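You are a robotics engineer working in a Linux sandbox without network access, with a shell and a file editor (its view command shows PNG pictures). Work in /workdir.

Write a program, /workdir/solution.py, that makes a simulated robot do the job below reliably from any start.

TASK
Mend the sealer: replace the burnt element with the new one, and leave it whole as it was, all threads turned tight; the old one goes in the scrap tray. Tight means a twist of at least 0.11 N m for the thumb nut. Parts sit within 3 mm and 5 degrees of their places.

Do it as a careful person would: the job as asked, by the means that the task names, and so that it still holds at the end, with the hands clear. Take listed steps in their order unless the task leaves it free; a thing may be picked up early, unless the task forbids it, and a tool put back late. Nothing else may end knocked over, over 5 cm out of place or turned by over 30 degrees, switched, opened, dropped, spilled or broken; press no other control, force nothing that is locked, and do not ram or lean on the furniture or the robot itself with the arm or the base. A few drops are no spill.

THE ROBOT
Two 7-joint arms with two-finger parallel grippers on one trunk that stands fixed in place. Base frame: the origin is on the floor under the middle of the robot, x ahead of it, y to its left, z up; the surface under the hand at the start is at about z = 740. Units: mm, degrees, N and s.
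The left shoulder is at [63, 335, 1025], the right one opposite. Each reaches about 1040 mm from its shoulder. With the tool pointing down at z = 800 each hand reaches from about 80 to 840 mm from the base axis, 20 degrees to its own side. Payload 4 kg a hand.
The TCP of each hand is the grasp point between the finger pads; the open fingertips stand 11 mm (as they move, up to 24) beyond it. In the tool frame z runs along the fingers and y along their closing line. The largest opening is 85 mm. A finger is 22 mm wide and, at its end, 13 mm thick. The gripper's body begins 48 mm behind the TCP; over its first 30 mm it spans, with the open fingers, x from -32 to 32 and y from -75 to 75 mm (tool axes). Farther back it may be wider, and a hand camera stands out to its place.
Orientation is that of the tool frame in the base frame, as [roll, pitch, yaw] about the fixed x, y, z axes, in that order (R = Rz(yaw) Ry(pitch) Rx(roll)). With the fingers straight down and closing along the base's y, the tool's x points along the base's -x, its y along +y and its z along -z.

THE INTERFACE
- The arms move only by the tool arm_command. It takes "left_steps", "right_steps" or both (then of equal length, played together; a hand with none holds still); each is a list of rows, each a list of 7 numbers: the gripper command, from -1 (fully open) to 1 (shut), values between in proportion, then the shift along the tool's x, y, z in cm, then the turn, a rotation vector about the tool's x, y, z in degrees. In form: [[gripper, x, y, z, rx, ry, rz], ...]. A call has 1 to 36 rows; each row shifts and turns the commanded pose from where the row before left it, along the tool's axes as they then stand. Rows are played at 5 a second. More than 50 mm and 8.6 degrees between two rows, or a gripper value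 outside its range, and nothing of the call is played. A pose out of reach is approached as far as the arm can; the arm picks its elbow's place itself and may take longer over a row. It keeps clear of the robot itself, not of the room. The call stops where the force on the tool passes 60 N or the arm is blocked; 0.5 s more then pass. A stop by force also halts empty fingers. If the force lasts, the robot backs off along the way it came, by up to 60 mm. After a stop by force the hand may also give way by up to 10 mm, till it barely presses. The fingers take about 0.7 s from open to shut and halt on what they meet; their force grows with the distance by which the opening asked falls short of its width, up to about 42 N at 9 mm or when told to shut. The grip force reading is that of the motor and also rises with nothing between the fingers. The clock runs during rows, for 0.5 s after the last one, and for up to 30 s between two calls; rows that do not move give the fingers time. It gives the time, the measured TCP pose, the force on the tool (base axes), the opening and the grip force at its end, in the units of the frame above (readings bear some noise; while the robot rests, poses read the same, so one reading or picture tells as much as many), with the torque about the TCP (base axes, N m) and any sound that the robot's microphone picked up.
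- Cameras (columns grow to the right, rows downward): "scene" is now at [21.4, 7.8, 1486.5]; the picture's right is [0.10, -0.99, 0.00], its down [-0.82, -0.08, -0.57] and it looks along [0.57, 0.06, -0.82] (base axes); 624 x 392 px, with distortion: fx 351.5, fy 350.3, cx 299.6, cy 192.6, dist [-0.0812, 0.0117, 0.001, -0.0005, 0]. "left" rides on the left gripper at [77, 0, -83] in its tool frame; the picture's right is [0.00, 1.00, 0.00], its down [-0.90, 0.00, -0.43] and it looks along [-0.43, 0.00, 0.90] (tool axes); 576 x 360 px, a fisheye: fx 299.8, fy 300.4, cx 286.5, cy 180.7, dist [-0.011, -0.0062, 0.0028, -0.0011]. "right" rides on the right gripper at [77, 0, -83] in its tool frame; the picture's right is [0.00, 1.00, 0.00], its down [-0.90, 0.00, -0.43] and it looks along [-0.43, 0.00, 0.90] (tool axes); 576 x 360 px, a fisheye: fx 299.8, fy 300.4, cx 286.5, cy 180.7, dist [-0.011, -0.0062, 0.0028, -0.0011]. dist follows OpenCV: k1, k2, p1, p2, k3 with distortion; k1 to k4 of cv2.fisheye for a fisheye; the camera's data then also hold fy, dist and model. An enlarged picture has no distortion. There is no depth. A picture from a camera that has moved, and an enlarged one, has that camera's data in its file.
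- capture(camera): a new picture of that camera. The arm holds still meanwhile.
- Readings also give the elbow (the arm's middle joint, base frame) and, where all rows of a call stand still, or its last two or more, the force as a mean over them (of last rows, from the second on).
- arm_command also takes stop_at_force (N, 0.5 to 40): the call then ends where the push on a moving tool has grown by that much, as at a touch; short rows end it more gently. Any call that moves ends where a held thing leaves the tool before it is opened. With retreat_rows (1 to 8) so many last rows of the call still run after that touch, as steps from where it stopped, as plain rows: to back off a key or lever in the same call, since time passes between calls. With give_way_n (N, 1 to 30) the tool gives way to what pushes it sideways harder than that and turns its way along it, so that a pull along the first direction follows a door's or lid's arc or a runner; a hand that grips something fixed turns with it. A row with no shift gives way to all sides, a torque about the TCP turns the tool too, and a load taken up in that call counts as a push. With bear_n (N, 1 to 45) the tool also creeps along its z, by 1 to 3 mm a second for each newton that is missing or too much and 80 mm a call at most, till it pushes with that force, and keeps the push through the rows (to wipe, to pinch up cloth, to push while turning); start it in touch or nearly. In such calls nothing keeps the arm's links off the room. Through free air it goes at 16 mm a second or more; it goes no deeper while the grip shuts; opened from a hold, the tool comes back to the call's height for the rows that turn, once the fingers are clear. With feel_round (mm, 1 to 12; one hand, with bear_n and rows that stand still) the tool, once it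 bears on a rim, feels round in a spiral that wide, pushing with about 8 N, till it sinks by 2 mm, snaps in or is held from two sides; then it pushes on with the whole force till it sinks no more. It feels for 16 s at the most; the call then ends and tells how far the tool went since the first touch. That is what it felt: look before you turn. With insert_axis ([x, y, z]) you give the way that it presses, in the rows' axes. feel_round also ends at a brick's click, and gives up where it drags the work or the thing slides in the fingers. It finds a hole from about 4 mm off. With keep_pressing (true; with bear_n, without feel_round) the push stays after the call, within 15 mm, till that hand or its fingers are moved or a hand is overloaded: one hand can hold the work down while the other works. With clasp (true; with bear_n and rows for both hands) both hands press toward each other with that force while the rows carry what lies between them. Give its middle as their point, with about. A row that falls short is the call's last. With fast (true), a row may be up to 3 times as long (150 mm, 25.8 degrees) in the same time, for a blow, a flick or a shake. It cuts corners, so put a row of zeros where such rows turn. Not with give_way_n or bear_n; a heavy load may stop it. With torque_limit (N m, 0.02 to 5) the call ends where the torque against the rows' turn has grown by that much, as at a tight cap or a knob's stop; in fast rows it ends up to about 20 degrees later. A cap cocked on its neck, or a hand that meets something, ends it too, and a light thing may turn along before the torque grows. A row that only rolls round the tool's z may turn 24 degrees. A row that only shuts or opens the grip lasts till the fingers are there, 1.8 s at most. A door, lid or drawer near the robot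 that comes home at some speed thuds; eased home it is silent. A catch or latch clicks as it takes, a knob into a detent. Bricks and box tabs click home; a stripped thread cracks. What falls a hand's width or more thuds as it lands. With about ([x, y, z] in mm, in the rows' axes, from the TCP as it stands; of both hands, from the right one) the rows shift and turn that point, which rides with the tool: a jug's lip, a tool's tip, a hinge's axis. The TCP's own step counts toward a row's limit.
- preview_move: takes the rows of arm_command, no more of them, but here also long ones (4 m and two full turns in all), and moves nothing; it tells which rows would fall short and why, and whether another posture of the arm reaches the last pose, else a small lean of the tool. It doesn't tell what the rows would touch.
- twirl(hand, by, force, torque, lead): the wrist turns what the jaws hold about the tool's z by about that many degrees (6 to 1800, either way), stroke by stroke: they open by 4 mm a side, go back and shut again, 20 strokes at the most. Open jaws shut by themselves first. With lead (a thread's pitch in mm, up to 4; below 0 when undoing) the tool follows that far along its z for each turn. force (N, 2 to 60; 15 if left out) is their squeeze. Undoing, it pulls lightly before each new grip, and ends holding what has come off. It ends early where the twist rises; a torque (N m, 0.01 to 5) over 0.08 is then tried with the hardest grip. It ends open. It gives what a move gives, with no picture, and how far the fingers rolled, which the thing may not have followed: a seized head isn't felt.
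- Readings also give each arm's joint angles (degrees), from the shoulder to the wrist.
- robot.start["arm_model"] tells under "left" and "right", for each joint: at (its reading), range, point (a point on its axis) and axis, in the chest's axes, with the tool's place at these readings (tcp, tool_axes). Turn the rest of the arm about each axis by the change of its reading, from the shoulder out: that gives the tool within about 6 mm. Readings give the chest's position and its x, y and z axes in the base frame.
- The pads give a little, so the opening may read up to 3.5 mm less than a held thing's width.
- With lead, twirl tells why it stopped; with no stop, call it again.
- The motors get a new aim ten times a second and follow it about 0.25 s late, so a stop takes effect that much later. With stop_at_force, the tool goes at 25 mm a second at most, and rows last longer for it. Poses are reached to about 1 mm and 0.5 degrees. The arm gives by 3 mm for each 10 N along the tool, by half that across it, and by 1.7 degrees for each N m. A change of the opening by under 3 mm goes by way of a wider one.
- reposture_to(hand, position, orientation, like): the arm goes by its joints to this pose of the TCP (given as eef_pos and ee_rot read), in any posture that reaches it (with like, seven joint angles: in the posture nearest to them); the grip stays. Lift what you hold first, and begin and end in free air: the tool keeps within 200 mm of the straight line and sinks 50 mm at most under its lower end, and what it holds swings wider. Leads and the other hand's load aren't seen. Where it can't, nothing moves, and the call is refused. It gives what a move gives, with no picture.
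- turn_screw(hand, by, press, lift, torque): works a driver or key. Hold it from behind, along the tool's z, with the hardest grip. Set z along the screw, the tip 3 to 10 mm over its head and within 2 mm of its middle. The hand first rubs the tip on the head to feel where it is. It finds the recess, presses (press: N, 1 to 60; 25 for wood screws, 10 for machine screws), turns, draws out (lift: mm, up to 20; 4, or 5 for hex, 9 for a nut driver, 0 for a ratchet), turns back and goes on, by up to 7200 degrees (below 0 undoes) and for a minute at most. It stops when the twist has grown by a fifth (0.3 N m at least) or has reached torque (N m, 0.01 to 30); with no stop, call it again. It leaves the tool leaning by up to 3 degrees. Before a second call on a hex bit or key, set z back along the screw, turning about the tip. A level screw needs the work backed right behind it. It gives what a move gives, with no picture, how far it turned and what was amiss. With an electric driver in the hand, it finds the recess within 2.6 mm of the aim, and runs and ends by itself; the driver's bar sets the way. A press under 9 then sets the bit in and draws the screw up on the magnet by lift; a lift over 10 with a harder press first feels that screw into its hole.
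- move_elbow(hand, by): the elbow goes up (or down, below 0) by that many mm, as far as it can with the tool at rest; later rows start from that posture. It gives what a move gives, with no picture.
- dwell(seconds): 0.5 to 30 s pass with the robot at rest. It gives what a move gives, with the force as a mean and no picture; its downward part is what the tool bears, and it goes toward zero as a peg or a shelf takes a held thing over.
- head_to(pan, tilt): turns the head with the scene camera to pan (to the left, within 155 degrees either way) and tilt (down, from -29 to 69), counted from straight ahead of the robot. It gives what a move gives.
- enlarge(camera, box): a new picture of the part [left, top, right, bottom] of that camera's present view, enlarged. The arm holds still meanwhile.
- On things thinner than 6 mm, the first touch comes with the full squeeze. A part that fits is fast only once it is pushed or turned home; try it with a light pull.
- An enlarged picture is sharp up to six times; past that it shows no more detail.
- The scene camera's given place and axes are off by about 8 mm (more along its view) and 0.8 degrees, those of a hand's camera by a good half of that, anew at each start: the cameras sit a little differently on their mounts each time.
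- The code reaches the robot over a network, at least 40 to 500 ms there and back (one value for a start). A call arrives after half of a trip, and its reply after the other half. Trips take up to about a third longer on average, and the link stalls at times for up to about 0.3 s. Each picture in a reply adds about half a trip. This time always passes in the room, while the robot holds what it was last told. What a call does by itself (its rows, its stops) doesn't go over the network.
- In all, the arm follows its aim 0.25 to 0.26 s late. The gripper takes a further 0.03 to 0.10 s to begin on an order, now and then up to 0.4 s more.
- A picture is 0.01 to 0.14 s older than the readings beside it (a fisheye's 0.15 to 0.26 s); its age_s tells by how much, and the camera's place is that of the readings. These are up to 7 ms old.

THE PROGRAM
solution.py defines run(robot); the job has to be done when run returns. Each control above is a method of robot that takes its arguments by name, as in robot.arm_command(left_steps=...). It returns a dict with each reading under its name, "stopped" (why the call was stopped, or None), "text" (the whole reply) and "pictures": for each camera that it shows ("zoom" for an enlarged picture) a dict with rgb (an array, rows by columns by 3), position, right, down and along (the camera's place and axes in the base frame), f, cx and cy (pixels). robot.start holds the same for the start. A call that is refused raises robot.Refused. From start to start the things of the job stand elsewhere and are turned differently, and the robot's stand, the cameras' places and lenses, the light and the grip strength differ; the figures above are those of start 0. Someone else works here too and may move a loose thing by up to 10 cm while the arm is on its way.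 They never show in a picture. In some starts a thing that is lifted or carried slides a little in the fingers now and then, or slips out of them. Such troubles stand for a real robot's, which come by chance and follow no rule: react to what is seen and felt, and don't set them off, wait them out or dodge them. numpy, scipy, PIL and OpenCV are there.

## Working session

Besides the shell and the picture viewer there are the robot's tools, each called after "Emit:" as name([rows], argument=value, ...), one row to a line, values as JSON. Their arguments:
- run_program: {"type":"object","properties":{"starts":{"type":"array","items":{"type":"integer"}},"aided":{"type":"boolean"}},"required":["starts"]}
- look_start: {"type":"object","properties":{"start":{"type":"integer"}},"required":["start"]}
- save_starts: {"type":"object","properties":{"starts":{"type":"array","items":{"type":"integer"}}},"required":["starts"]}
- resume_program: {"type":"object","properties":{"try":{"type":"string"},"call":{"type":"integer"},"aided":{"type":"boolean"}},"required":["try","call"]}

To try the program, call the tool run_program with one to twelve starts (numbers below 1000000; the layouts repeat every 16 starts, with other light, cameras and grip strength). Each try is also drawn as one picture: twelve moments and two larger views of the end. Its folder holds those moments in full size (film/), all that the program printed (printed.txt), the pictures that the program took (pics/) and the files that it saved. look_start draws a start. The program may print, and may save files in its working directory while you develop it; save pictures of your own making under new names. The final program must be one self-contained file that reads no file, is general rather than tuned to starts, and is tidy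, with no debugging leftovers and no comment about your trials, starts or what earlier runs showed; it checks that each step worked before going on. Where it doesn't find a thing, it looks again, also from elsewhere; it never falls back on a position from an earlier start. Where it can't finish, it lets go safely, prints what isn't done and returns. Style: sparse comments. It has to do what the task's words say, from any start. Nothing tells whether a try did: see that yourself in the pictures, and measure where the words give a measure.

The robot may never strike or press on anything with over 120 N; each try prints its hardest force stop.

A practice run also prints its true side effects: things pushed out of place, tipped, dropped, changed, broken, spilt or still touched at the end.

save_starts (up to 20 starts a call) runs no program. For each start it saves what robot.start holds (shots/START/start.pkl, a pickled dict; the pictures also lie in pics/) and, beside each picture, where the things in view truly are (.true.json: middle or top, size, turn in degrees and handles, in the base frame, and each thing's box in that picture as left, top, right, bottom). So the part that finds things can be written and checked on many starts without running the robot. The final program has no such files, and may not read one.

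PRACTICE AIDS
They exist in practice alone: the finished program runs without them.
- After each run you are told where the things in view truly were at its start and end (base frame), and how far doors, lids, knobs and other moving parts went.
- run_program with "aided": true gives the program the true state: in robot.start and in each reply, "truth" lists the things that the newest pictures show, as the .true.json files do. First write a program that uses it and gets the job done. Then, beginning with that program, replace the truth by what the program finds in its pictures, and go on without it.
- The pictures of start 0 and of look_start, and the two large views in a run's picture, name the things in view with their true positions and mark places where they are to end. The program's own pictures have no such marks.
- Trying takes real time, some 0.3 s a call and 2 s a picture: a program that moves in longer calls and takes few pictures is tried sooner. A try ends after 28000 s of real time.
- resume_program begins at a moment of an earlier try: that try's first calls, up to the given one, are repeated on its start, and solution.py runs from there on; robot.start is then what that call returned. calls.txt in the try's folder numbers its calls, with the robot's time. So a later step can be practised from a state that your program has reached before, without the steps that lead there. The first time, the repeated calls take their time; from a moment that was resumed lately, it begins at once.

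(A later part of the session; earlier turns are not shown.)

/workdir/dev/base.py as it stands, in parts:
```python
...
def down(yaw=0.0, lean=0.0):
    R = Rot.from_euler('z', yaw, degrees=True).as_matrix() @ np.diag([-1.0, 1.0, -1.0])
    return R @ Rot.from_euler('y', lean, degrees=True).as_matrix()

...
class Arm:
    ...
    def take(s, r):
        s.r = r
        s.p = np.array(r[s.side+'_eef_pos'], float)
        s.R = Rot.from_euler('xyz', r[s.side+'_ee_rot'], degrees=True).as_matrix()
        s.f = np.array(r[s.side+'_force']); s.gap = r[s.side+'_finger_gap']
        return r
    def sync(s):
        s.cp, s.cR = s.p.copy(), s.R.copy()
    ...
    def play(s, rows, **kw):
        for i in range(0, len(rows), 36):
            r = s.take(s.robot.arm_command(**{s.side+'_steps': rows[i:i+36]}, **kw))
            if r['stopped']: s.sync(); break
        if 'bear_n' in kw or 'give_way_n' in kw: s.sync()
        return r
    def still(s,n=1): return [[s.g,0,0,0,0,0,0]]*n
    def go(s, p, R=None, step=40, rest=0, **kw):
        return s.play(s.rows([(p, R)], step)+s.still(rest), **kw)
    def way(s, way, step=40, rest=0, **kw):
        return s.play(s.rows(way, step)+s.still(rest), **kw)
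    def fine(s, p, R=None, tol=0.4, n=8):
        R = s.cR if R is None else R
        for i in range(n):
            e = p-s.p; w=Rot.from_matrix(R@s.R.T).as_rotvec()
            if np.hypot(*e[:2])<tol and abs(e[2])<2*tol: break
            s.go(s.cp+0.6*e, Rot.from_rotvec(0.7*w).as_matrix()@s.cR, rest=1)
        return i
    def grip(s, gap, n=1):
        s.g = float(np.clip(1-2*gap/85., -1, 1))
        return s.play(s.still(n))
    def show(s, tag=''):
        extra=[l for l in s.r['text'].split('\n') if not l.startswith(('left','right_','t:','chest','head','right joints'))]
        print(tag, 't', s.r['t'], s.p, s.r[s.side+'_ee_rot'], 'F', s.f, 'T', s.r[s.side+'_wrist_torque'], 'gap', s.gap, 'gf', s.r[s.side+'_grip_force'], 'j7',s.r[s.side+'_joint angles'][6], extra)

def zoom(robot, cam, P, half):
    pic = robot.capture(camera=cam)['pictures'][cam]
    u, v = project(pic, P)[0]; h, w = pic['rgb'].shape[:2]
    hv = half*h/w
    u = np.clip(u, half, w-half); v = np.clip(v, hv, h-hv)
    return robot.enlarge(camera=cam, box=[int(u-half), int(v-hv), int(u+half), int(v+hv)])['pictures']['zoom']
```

View /tmp/a.png

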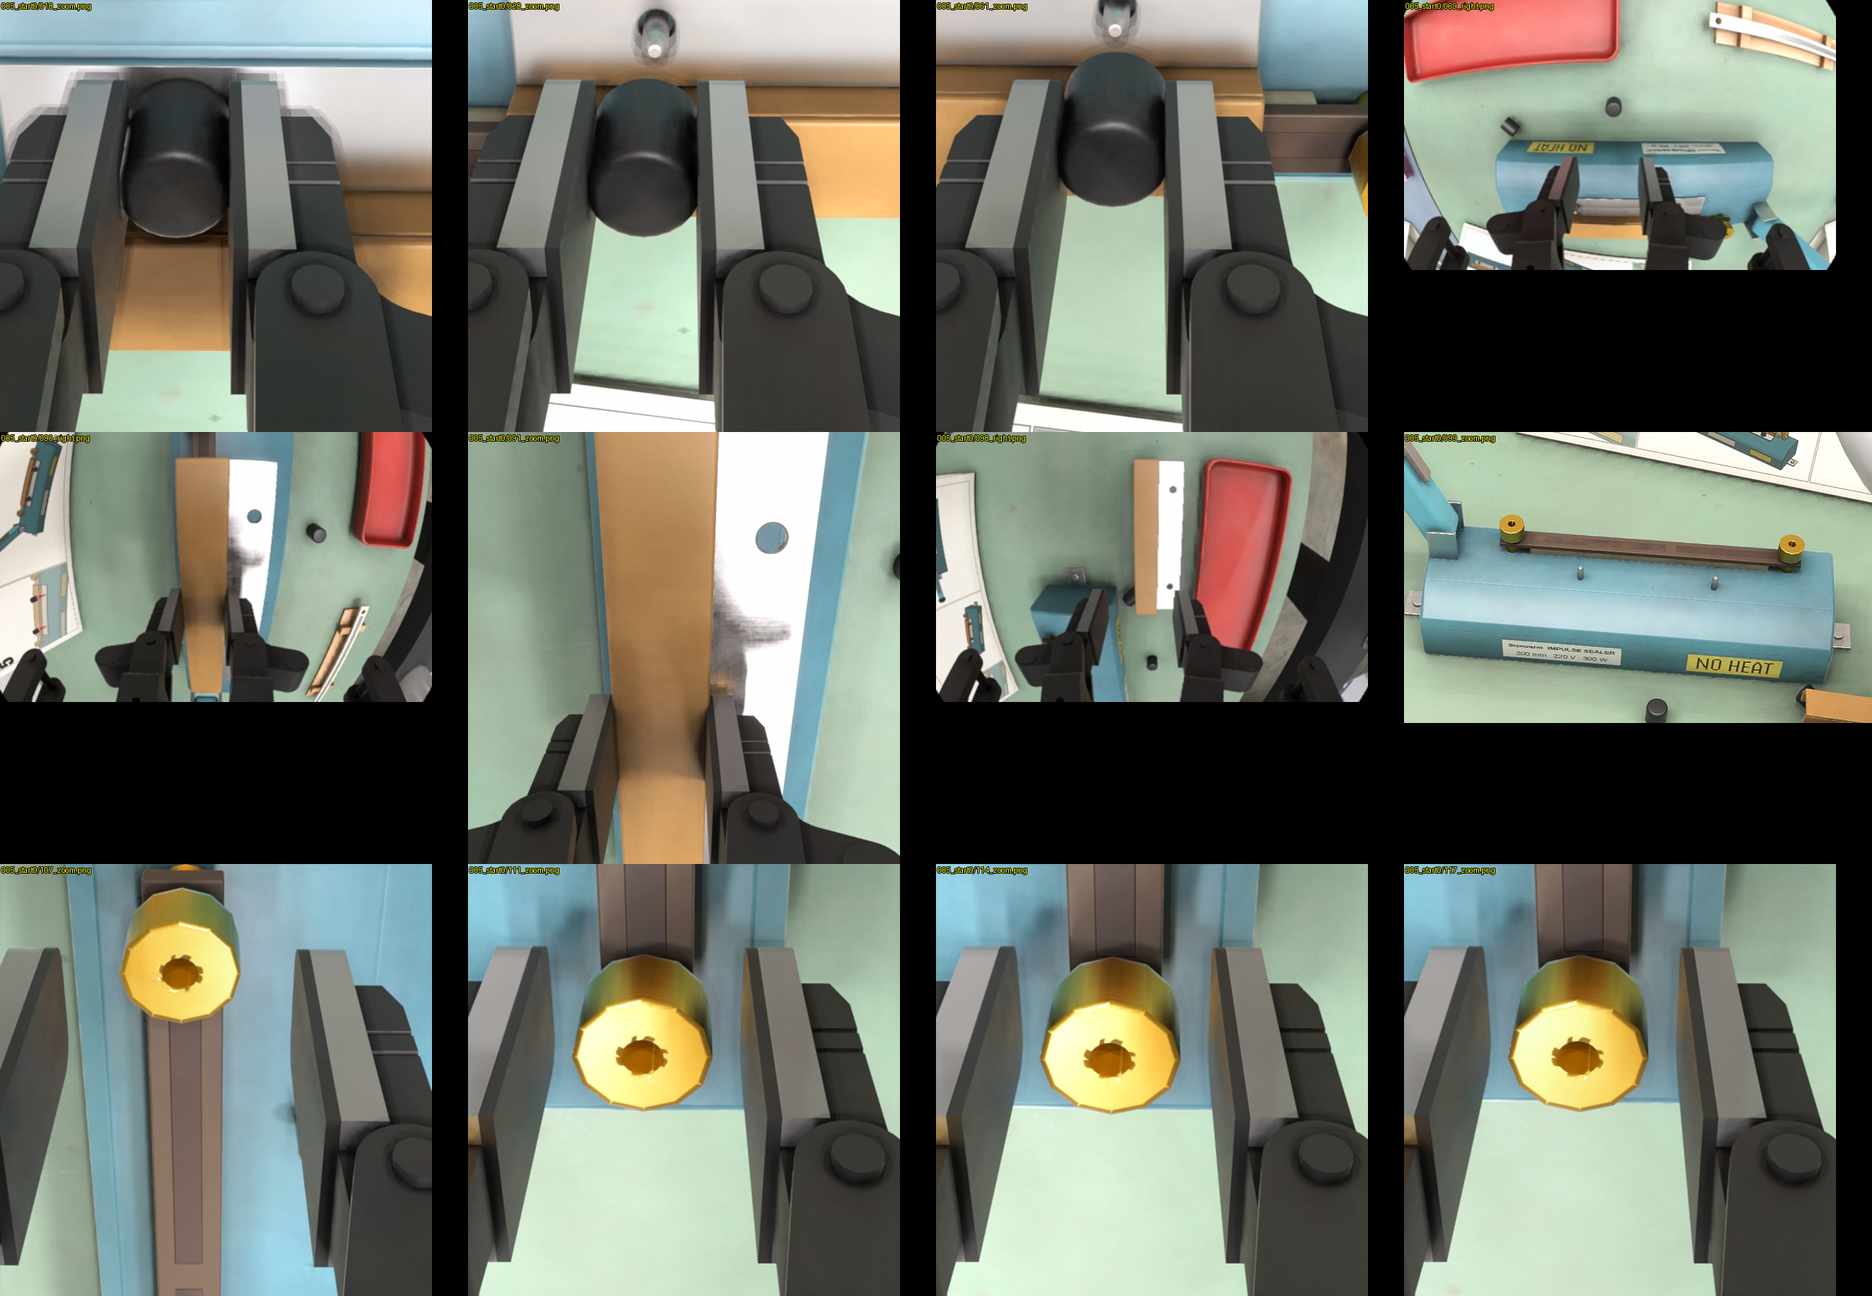

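```bash
cd /workdir; cat dev/base.py > solution.py; cat >> solution.py <<'EOF'

def run(robot):
    np.set_printoptions(precision=2,suppress=True,linewidth=200)
    R = Arm(robot,'right')
    C=np.array([584.,-10,0]); V=lambda x,y,z: C+[x,y,z]
    def held(): robot.enlarge(camera='right',box=[216,180,356,320])
    G=lambda gap: 1-2*gap/85
    R.way([(R.cp,down(-180)),(R.cp,down(-270-48))],rest=1); R.show()
    for k in range(24):
        rows=[[1,0,0,0,0,0,0]]+[[1,0,0,0,0,0,-24]]*4+[[1,0,0,-0.25,0,0,0]]+[[1,0,0,0,0,0,0]]*3
        R.play(rows); R.show('stroke %d'%k)
        if R.f[2]>-2.5:
            R.play([[1,0,0,-0.25,0,0,0]]+[[1,0,0,0,0,0,0]]*3); R.show('more')
            if R.f[2]>-2.5: break
            R.play([[1,0,0,0.25,0,0,0]])
        o=G(28)
        R.play([[1,0,0,0.25-0.021,0,0,0],[1,0,0,0,0,0,0],[o,0,0,0,0,0,0]]+[[o,0,0,0,0,0,24]]*4+[[o,0,0,0,0,0,0]]); R.show('back')
    held()
    R.sync(); R.g=1
    R.go(R.cp+[0,0,25],step=5); R.show(); held(); robot.capture(camera='right')
    robot.enlarge(camera='scene', box=[330,135,400,190])
EOF
```

```text
(no output)
```

Emit:
resume_program(try="005_start0", call=96, aided=true)

```text
start 0: the program ran to its end; ended at 169 s after 8 calls; force stops 0; side effects: none; picture: runs/006_start0/film.png
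truly, at the start (base frame, mm): new element middle [385.0, 175.0, 756.0], turned -90.0 degrees; element cover middle [572.0, -10.0, 805.0], turned -90.0 degrees; thumb nut middle [584.0, 94.0, 818.0], turned -90.0 degrees; cover clip middle [559.0, 40.0, 810.0], turned -90.0 degrees; thumb nut middle [584.0, -114.0, 818.0], turned -90.0 degrees; cover clip middle [559.0, -60.0, 810.0], turned -90.0 degrees; burnt element middle [584.0, -10.0, 808.0], turned -90.0 degrees; scrap tray top [385.0, -155.0, 744.0], turned -90.0 degrees; scrap tray middle [385.0, -155.0, 752.0], turned -90.0 degrees
truly, at the end (base frame, mm): new element middle [385.0, 175.0, 756.0], turned -90.0 degrees; element cover middle [469.0, -209.0, 747.0], turned -91.0 degrees; thumb nut middle [584.0, 94.0, 818.0], turned -90.0 degrees; cover clip middle [457.0, -159.0, 752.0], turned -91.0 degrees; thumb nut middle [584.0, -114.0, 818.0], turned -136.0 degrees; cover clip middle [394.0, 5.0, 748.0], turned 175.0 degrees; burnt element middle [584.0, -10.0, 808.0], turned -90.0 degrees; scrap tray top [385.0, -155.0, 744.0], turned -90.0 degrees; leaflet middle [818.0, -108.0, 873.0], turned -100.0 degrees; scrap tray middle [385.0, -155.0, 752.0], turned -90.0 degrees; chopstick bundle middle [474.0, -408.0, 752.0], turned -89.0 degrees; chopstick bundle middle [483.0, -464.0, 752.0], turned -91.0 degrees; hardboard flange middle [425.0, 490.0, 761.0], turned -90.0 degrees; chopstick bundle middle [474.0, -524.0, 752.0], turned -90.0 degrees
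 t 160.9 [ 600.1 -132.3  826.2] [-179.8, 0.1, -138.1] F [-0.2  0.  -1. ] T [0.01, -0.03, 0.0] gap 0.0 gf 32.2 j7 -123.5 []
stroke 0 t 163.8 [ 599.  -133.7  828.9] [-179.9, 0.0, -42.2] F [0.  0.  0.2] T [0.0, 0.0, -0.02] gap 0.0 gf 32.2 j7 -64.2 []
more t 165.3 [ 599.3 -134.6  832. ] [-179.9, 0.0, -42.2] F [ 0.3 -0.6  0. ] T [0.0, 0.04, 0.0] gap 0.0 gf 32.5 j7 -64.1 []
 t 167.4 [ 599.7 -134.1  856. ] [-179.8, 0.0, -42.2] F [ 0.3 -0.5 -0.5] T [-0.01, 0.0, 0.01] gap 0.0 gf 33.0 j7 -64.0 []
```

```bash
cd /workdir; ls runs; cat runs/006*/printed.txt | cut -c1-250; ls runs/006*/pics/*.png
```

```text
002_start0
003_start0
004_start0
005_start0
006_start0
 t 160.9 [ 600.1 -132.3  826.2] [-179.8, 0.1, -138.1] F [-0.2  0.  -1. ] T [0.01, -0.03, 0.0] gap 0.0 gf 32.2 j7 -123.5 []
stroke 0 t 163.8 [ 599.  -133.7  828.9] [-179.9, 0.0, -42.2] F [0.  0.  0.2] T [0.0, 0.0, -0.02] gap 0.0 gf 32.2 j7 -64.2 []
more t 165.3 [ 599.3 -134.6  832. ] [-179.9, 0.0, -42.2] F [ 0.3 -0.6  0. ] T [0.0, 0.04, 0.0] gap 0.0 gf 32.5 j7 -64.1 []
 t 167.4 [ 599.7 -134.1  856. ] [-179.8, 0.0, -42.2] F [ 0.3 -0.5 -0.5] T [-0.01, 0.0, 0.01] gap 0.0 gf 33.0 j7 -64.0 []
runs/006_start0/pics/117_zoom.png
runs/006_start0/pics/122_zoom.png
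runs/006_start0/pics/124_zoom.png
runs/006_start0/pics/125_right.png
runs/006_start0/pics/126_zoom.png
```

```bash
cd /workdir; cat dev/base.py > solution.py; cat >> solution.py <<'EOF'

def run(robot):
    np.set_printoptions(precision=2,suppress=True,linewidth=200)
    L, R = Arm(robot,'left'), Arm(robot,'right')
    C=np.array([t for t in robot.start['truth'] if t['name']=='burnt element'][0]['centre'])*[1,1,0]; V=lambda x,y,z: C+[x,y,z]
    L.go([300,400,1150], down())
    def held(): robot.enlarge(camera='right',box=[216,180,356,320])
    G=lambda gap: 1-2*gap/85
    D=down(0); R.grip(34)
    y=-50
    R.go(V(-25,y,880),D); R.go(V(-25,y,835),rest=1,step=10); R.fine(V(-25,y,828.5),D); R.show('at clip')
    R.grip(0,2); p0=R.p.copy(); R.show('gripped')
    R.go(R.cp+[0,0,25],step=2); R.show('pulled'); held()
    R.go(R.cp+[0,0,30]); R.show('up'); zoom(robot,'right',V(-25,y,805),40)
    R.go(p0+[0,0,18],rest=1); R.fine(p0+[0,0,18],D); R.show('above')
    R.go(p0+[0,0,-3],step=1,stop_at_force=3); R.show('touch')
    for i in range(8):
        R.go(R.cp+[0,0,-1],rest=3); R.show('push')
    R.grip(34); R.go(V(-25,y,880)); R.sync()
    D=down(-270)
    R.way([(V(-60,-50,900),down(-90)),(V(-60,-50,900),down(-180)),(V(0,-104,900),D)])
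    R.go(V(0,-104,845),rest=1); R.fine(V(0,-104,836.5),D); R.show('at nut')
    R.go(R.cp,down(-270-48),rest=1); R.show()
    for k in range(34):
        rows=[[1,0,0,0,0,0,0]]+[[1,0,0,0,0,0,-24]]*4+[[1,0,0,-0.25,0,0,0]]+[[1,0,0,0,0,0,0]]*3
        R.play(rows); R.show('stroke %d'%k)
        if R.f[2]>-2.5:
            R.play([[1,0,0,-0.25,0,0,0]]+[[1,0,0,0,0,0,0]]*3); R.show('more')
            if R.f[2]>-2.5: break
            R.play([[1,0,0,0.25,0,0,0]])
        o=G(28)
        R.play([[1,0,0,0.25-0.021,0,0,0],[1,0,0,0,0,0,0],[o,0,0,0,0,0,0]]+[[o,0,0,0,0,0,24]]*4+[[o,0,0,0,0,0,0]]); R.show('back')
    held()
    R.sync(); R.g=1
    R.go(R.cp+[0,0,25],step=5); R.show(); held(); R.go(R.cp+[0,0,10],D);  zoom(robot,'right',V(0,-104,812),40)
    zoom(robot,'scene',V(0,-104,830),30)
    R.go(V(0,-104,850),rest=1); R.fine(V(0,-104,850),D); R.show('above')
    R.go(V(0,-104,830),step=1,stop_at_force=3); R.show('touch')
    R.play(R.still(5),bear_n=8,feel_round=3); R.show('feel')
    R.play([[1,0,0,0.01,0,0,12]]*4+R.still(3)); R.show('turn')
    R.play([[1,0,0,-0.4,0,0,0]]+R.still(3)); R.show('pull')
    R.play([[1,0,0,0.4,0,0,0]]+R.still(3)); R.show('back')
    for k in range(3):
        R.take(robot.twirl(hand='right',by=80,force=15,lead=0.8,torque=0.16)); R.show('twirl')
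    for k in range(3):
        R.take(robot.twirl(hand='right',by=1440,force=15,lead=0.8,torque=0.16)); R.show('twirl')
        if 'tight' in R.r['text'] or 'twist' in R.r['text']: break
    print(R.r['text']); held()
EOF
```

```text
(no output)
```

Emit:
run_program(starts=[2,7], aided=true)

```text
start 2: the program ran to its end; ended at 429 s after 109 calls; force stops 0; side effects: strip cover is still touched; picture: runs/007_start2/film.png
truly, at the start (base frame, mm): new element middle [285.0, 125.0, 756.0], turned -90.0 degrees; element cover middle [472.0, -60.0, 805.0], turned -90.0 degrees; thumb nut middle [484.0, 44.0, 818.0], turned -90.0 degrees; cover clip middle [459.0, -10.0, 810.0], turned -90.0 degrees; thumb nut middle [484.0, -164.0, 818.0], turned -90.0 degrees; cover clip middle [459.0, -110.0, 810.0], turned -90.0 degrees; burnt element middle [484.0, -60.0, 808.0], turned -90.0 degrees; scrap tray top [285.0, -205.0, 744.0], turned -90.0 degrees; scrap tray middle [285.0, -205.0, 752.0], turned -90.0 degrees
truly, at the end (base frame, mm): new element middle [285.0, 125.0, 756.0], turned -90.0 degrees; element cover middle [472.0, -59.0, 805.0], turned -90.0 degrees; thumb nut middle [484.0, 44.0, 818.0], turned -90.0 degrees; cover clip middle [459.0, -10.0, 810.0], turned -90.0 degrees; thumb nut middle [484.0, -164.0, 818.0], turned -131.0 degrees; cover clip middle [459.0, -110.0, 810.0], turned -90.0 degrees; burnt element middle [484.0, -60.0, 808.0], turned -90.0 degrees; scrap tray top [285.0, -205.0, 744.0], turned -90.0 degrees; leaflet middle [688.0, -151.0, 873.0], turned -92.0 degrees; scrap tray middle [285.0, -205.0, 752.0], turned -90.0 degrees; chopstick bundle middle [374.0, -458.0, 752.0], turned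 -89.0 degrees; chopstick bundle middle [383.0, -514.0, 752.0], turned -91.0 degrees; hardboard flange middle [325.0, 440.0, 761.0], turned -90.0 degrees; chopstick bundle middle [374.0, -574.0, 752.0], turned -90.0 degrees; brake collar middle [475.0, 405.0, 748.0], turned -90.0 degrees; bronze bush middle [485.0, 480.0, 747.0], turned -90.0 degrees
e right tool went since the first touch: [-0.6, -0.9, -3.0]', 'stopped in row 5 (right hand): it sank and bears again, or is held from two sides; the commanded pose is now the measured one']
turn t 215.7 [ 484.6 -163.7  840.1] [179.8, -0.6, -138.5] F [ 0.1 -2.9  0.1] T [0.01, 0.0, -0.01] gap 17.7 gf 40.5 j7 -138.8 []
pull t 217.2 [ 484.6 -163.7  840.1] [179.9, -0.6, -138.4] F [ 1.4 -2.2 -7.3] T [0.03, -0.04, 0.0] gap 17.7 gf 40.3 j7 -138.8 []
back t 218.6 [ 484.5 -163.7  840.1] [179.9, -0.6, -138.4] F [ 1.7 -3.2 -1.1] T [-0.02, 0.0, -0.02] gap 17.7 gf 40.7 j7 -138.8 []
twirl t 231.6 [ 484.  -164.1  839.8] [179.9, -0.4, -158.4] F [ 0.1 -0.3  0.3] T [-0.02, 0.0, -0.01] gap 27.2 gf 0.1 j7 -151.2 ['fingers rolled: 80.0', 'strokes: 2']
twirl t 244.8 [ 483.9 -164.2  839.4] [179.9, -0.4, -178.2] F [0.9 0.2 0.4] T [-0.01, 0.04, -0.01] gap 28.7 gf 0.0 j7 -167.1 ['fingers rolled: 80.0', 'strokes: 2']
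twirl t 264.6 [ 484.3 -163.9  839.4] [179.7, -0.2, -138.5] F [ 0.1 -0.3  0.5] T [-0.01, -0.01, -0.01] gap 28.7 gf 0.0 j7 -134.2 ['fingers rolled: 80.0', 'strokes: 2']
twirl t 335.3 [ 483.1 -164.3  837. ] [179.5, 0.4, 171.2] F [-0.1 -0.1  0.2] T [-0.03, 0.01, -0.02] gap 28.7 gf 0.1 j7 -173.3 ['fingers rolled: 950.0', 'strokes: 6']
twirl t 404.8 [ 483.8 -164.   835.3] [-179.8, 1.2, 171.3] F [0.8 0.3 1.8] T [0.02, 0.03, -0.01] gap 26.3 gf 0.4 j7 -172.9 ['fingers rolled: 900.0', 'strokes: 6']
twirl t 428.8 [ 483.3 -163.9  835.1] [180.0, -0.6, -18.4] F [0.8 0.4 0.8] T [0.02, 0.0, -0.03] gap 27.3 gf 0.1 j7 -35.5 ['fingers rolled: 55.0', 'strokes: 2', 'stopped: the twist at the wrist rose to the torque asked for']
t: 428.8
left_eef_pos: [301.9, 400.6, 1149.8]
left_ee_rot: [-180.0, 0.0, -180.0]
left_force: [-0.3, 0.4, -0.3]
left_mean force: [-0.07, -0.1, -0.1]
left_wrist_torque: [-0.05, 0.0, -0.01]
left_finger_gap: 85.2
left_grip_force: 0.0
left_joint angles: [-91.1, 33.2, -123.2, 93.8, 28.2, 104.1, 150.5]
left_elbow: [42.1, 557.5, 1377.7]
right_eef_pos: [483.3, -163.9, 835.1]
right_ee_rot: [180.0, -0.6, -18.4]
right_force: [0.8, 0.4, 0.8]
right_mean force: [-0.05, -0.21, 0.42]
right_wrist_torque: [0.02, 0.0, -0.03]
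right_finger_gap: 27.3
right_grip_force: 0.1
right_joint angles: [25.8, 34.1, 6.4, 102.6, -4.7, 43.1, -35.5]
right_elbow: [272.5, -230.5, 1373.9]
chest position: [0.1, -0.1, 1024.8]
chest axes: [[1.0, 0.0, 0.0], [0.0, 1.0, 0.0], [0.0, 0.0, 1.0]]
head pan, tilt: [-7.1, 59.6]
fingers rolled: 55.0
strokes: 2
stopped: the twist at the wrist rose to the torque asked for

start 7: the program ran to its end; ended at 457 s after 120 calls; force stops 0; side effects: none; picture: runs/007_start7/film.png
truly, at the start (base frame, mm): new element middle [435.0, 125.0, 756.0], turned -90.0 degrees; element cover middle [622.0, -60.0, 805.0], turned -90.0 degrees; thumb nut middle [634.0, 44.0, 818.0], turned -90.0 degrees; cover clip middle [609.0, -10.0, 810.0], turned -90.0 degrees; thumb nut middle [634.0, -164.0, 818.0], turned -90.0 degrees; cover clip middle [609.0, -110.0, 810.0], turned -90.0 degrees; burnt element middle [634.0, -60.0, 808.0], turned -90.0 degrees; scrap tray top [435.0, -205.0, 744.0], turned -90.0 degrees
truly, at the end (base frame, mm): new element middle [435.0, 125.0, 756.0], turned -90.0 degrees; element cover middle [622.0, -60.0, 805.0], turned -90.0 degrees; thumb nut middle [634.0, 44.0, 818.0], turned -90.0 degrees; cover clip middle [609.0, -10.0, 810.0], turned -90.0 degrees; thumb nut middle [634.0, -164.0, 818.0], turned -137.0 degrees; cover clip middle [609.0, -110.0, 810.0], turned -90.0 degrees; burnt element middle [634.0, -60.0, 808.0], turned -90.0 degrees; scrap tray top [435.0, -205.0, 744.0], turned -90.0 degrees; scrap tray middle [435.0, -205.0, 752.0], turned -90.0 degrees; leaflet middle [909.0, -123.0, 873.0], turned -94.0 degrees; chopstick bundle middle [524.0, -458.0, 752.0], turned -89.0 degrees; chopstick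 bundle middle [533.0, -514.0, 752.0], turned -91.0 degrees; hardboard flange middle [475.0, 440.0, 761.0], turned -90.0 degrees; chopstick bundle middle [524.0, -574.0, 752.0], turned -90.0 degrees
 ['the right tool went since the first touch: [-0.2, 0.1, -0.7]', 'stopped in row 5 (right hand): it sank and bears again, or is held from two sides; the commanded pose is now the measured one']
turn t 245.5 [ 634.2 -163.7  841.6] [-179.5, 0.4, -139.6] F [ 1.8 -1.2  0.7] T [0.06, 0.01, 0.01] gap 17.5 gf 37.0 j7 -142.9 []
pull t 247.0 [ 634.2 -163.7  841.6] [-179.5, 0.4, -139.6] F [ 4.4  0.6 -6. ] T [0.03, -0.07, -0.02] gap 17.5 gf 36.7 j7 -142.9 []
back t 248.5 [ 634.2 -163.7  841.6] [-179.5, 0.3, -139.2] F [-0.5 -0.9  0. ] T [0.0, 0.01, -0.03] gap 17.5 gf 36.7 j7 -142.5 []
twirl t 261.4 [ 634.4 -163.6  841.8] [-179.5, 0.5, -159.4] F [-0.1 -0.1  0.8] T [0.01, -0.03, 0.0] gap 27.6 gf 0.0 j7 -159.7 ['fingers rolled: 80.0', 'strokes: 2']
twirl t 281.1 [ 633.8 -164.2  841.8] [-179.3, -0.2, -119.4] F [-0.6  0.3  0.9] T [-0.02, 0.02, 0.0] gap 29.0 gf 0.1 j7 -124.3 ['fingers rolled: 80.0', 'strokes: 2']
twirl t 294.9 [ 633.8 -163.9  841.5] [-179.1, 0.0, -139.4] F [-0.3 -0.6  0. ] T [0.01, 0.03, 0.0] gap 27.7 gf 0.1 j7 -141.4 ['fingers rolled: 80.0', 'strokes: 2']
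twirl t 365.1 [ 634.1 -163.9  839.5] [-179.3, 0.0, -170.1] F [ 0.1 -0.2 -0.9] T [0.02, 0.0, -0.01] gap 28.7 gf 0.1 j7 -165.6 ['fingers rolled: 930.0', 'strokes: 6']
twirl t 434.4 [ 634.4 -164.   837.8] [-179.8, -0.4, -170.4] F [ 0.7  0.2 -0.4] T [-0.01, -0.02, 0.03] gap 27.6 gf 0.0 j7 -165.1 ['fingers rolled: 900.0', 'strokes: 6']
twirl t 456.6 [ 634.1 -163.9  837.9] [179.6, -0.2, -68.6] F [0.1 0.  0.3] T [0.0, -0.01, 0.0] gap 27.6 gf 0.1 j7 -75.8 ['fingers rolled: 71.0', 'strokes: 3', 'stopped: the twist at the wrist rose to the torque asked for']
t: 456.6
left_eef_pos: [300.4, 399.7, 1149.6]
left_ee_rot: [180.0, 0.0, 179.9]
left_force: [0.3, -0.2, -0.8]
left_mean force: [0.18, -0.05, 0.12]
left_wrist_torque: [-0.02, 0.0, 0.01]
left_finger_gap: 85.2
left_grip_force: 0.1
left_joint angles: [51.5, -17.6, 47.1, 96.5, 12.9, 95.6, 175.5]
left_elbow: [-10.1, 430.0, 1428.4]
right_eef_pos: [634.1, -163.9, 837.9]
right_ee_rot: [179.6, -0.2, -68.6]
right_force: [0.1, 0.0, 0.3]
right_mean force: [-0.07, 0.14, 0.27]
right_wrist_torque: [0.0, -0.01, 0.0]
right_finger_gap: 27.6
right_grip_force: 0.1
right_joint angles: [24.0, 50.4, 16.2, 68.5, -13.6, 63.3, -75.8]
right_elbow: [361.0, -200.6, 1295.2]
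chest position: [0.1, 0.2, 1024.7]
chest axes: [[1.0, 0.0, 0.0], [0.0, 1.0, 0.0], [0.0, 0.0, 1.0]]
head pan, tilt: [-0.8, 52.0]
fingers rolled: 71.0
strokes: 3
stopped: the twist at the wrist rose to the torque asked for
```

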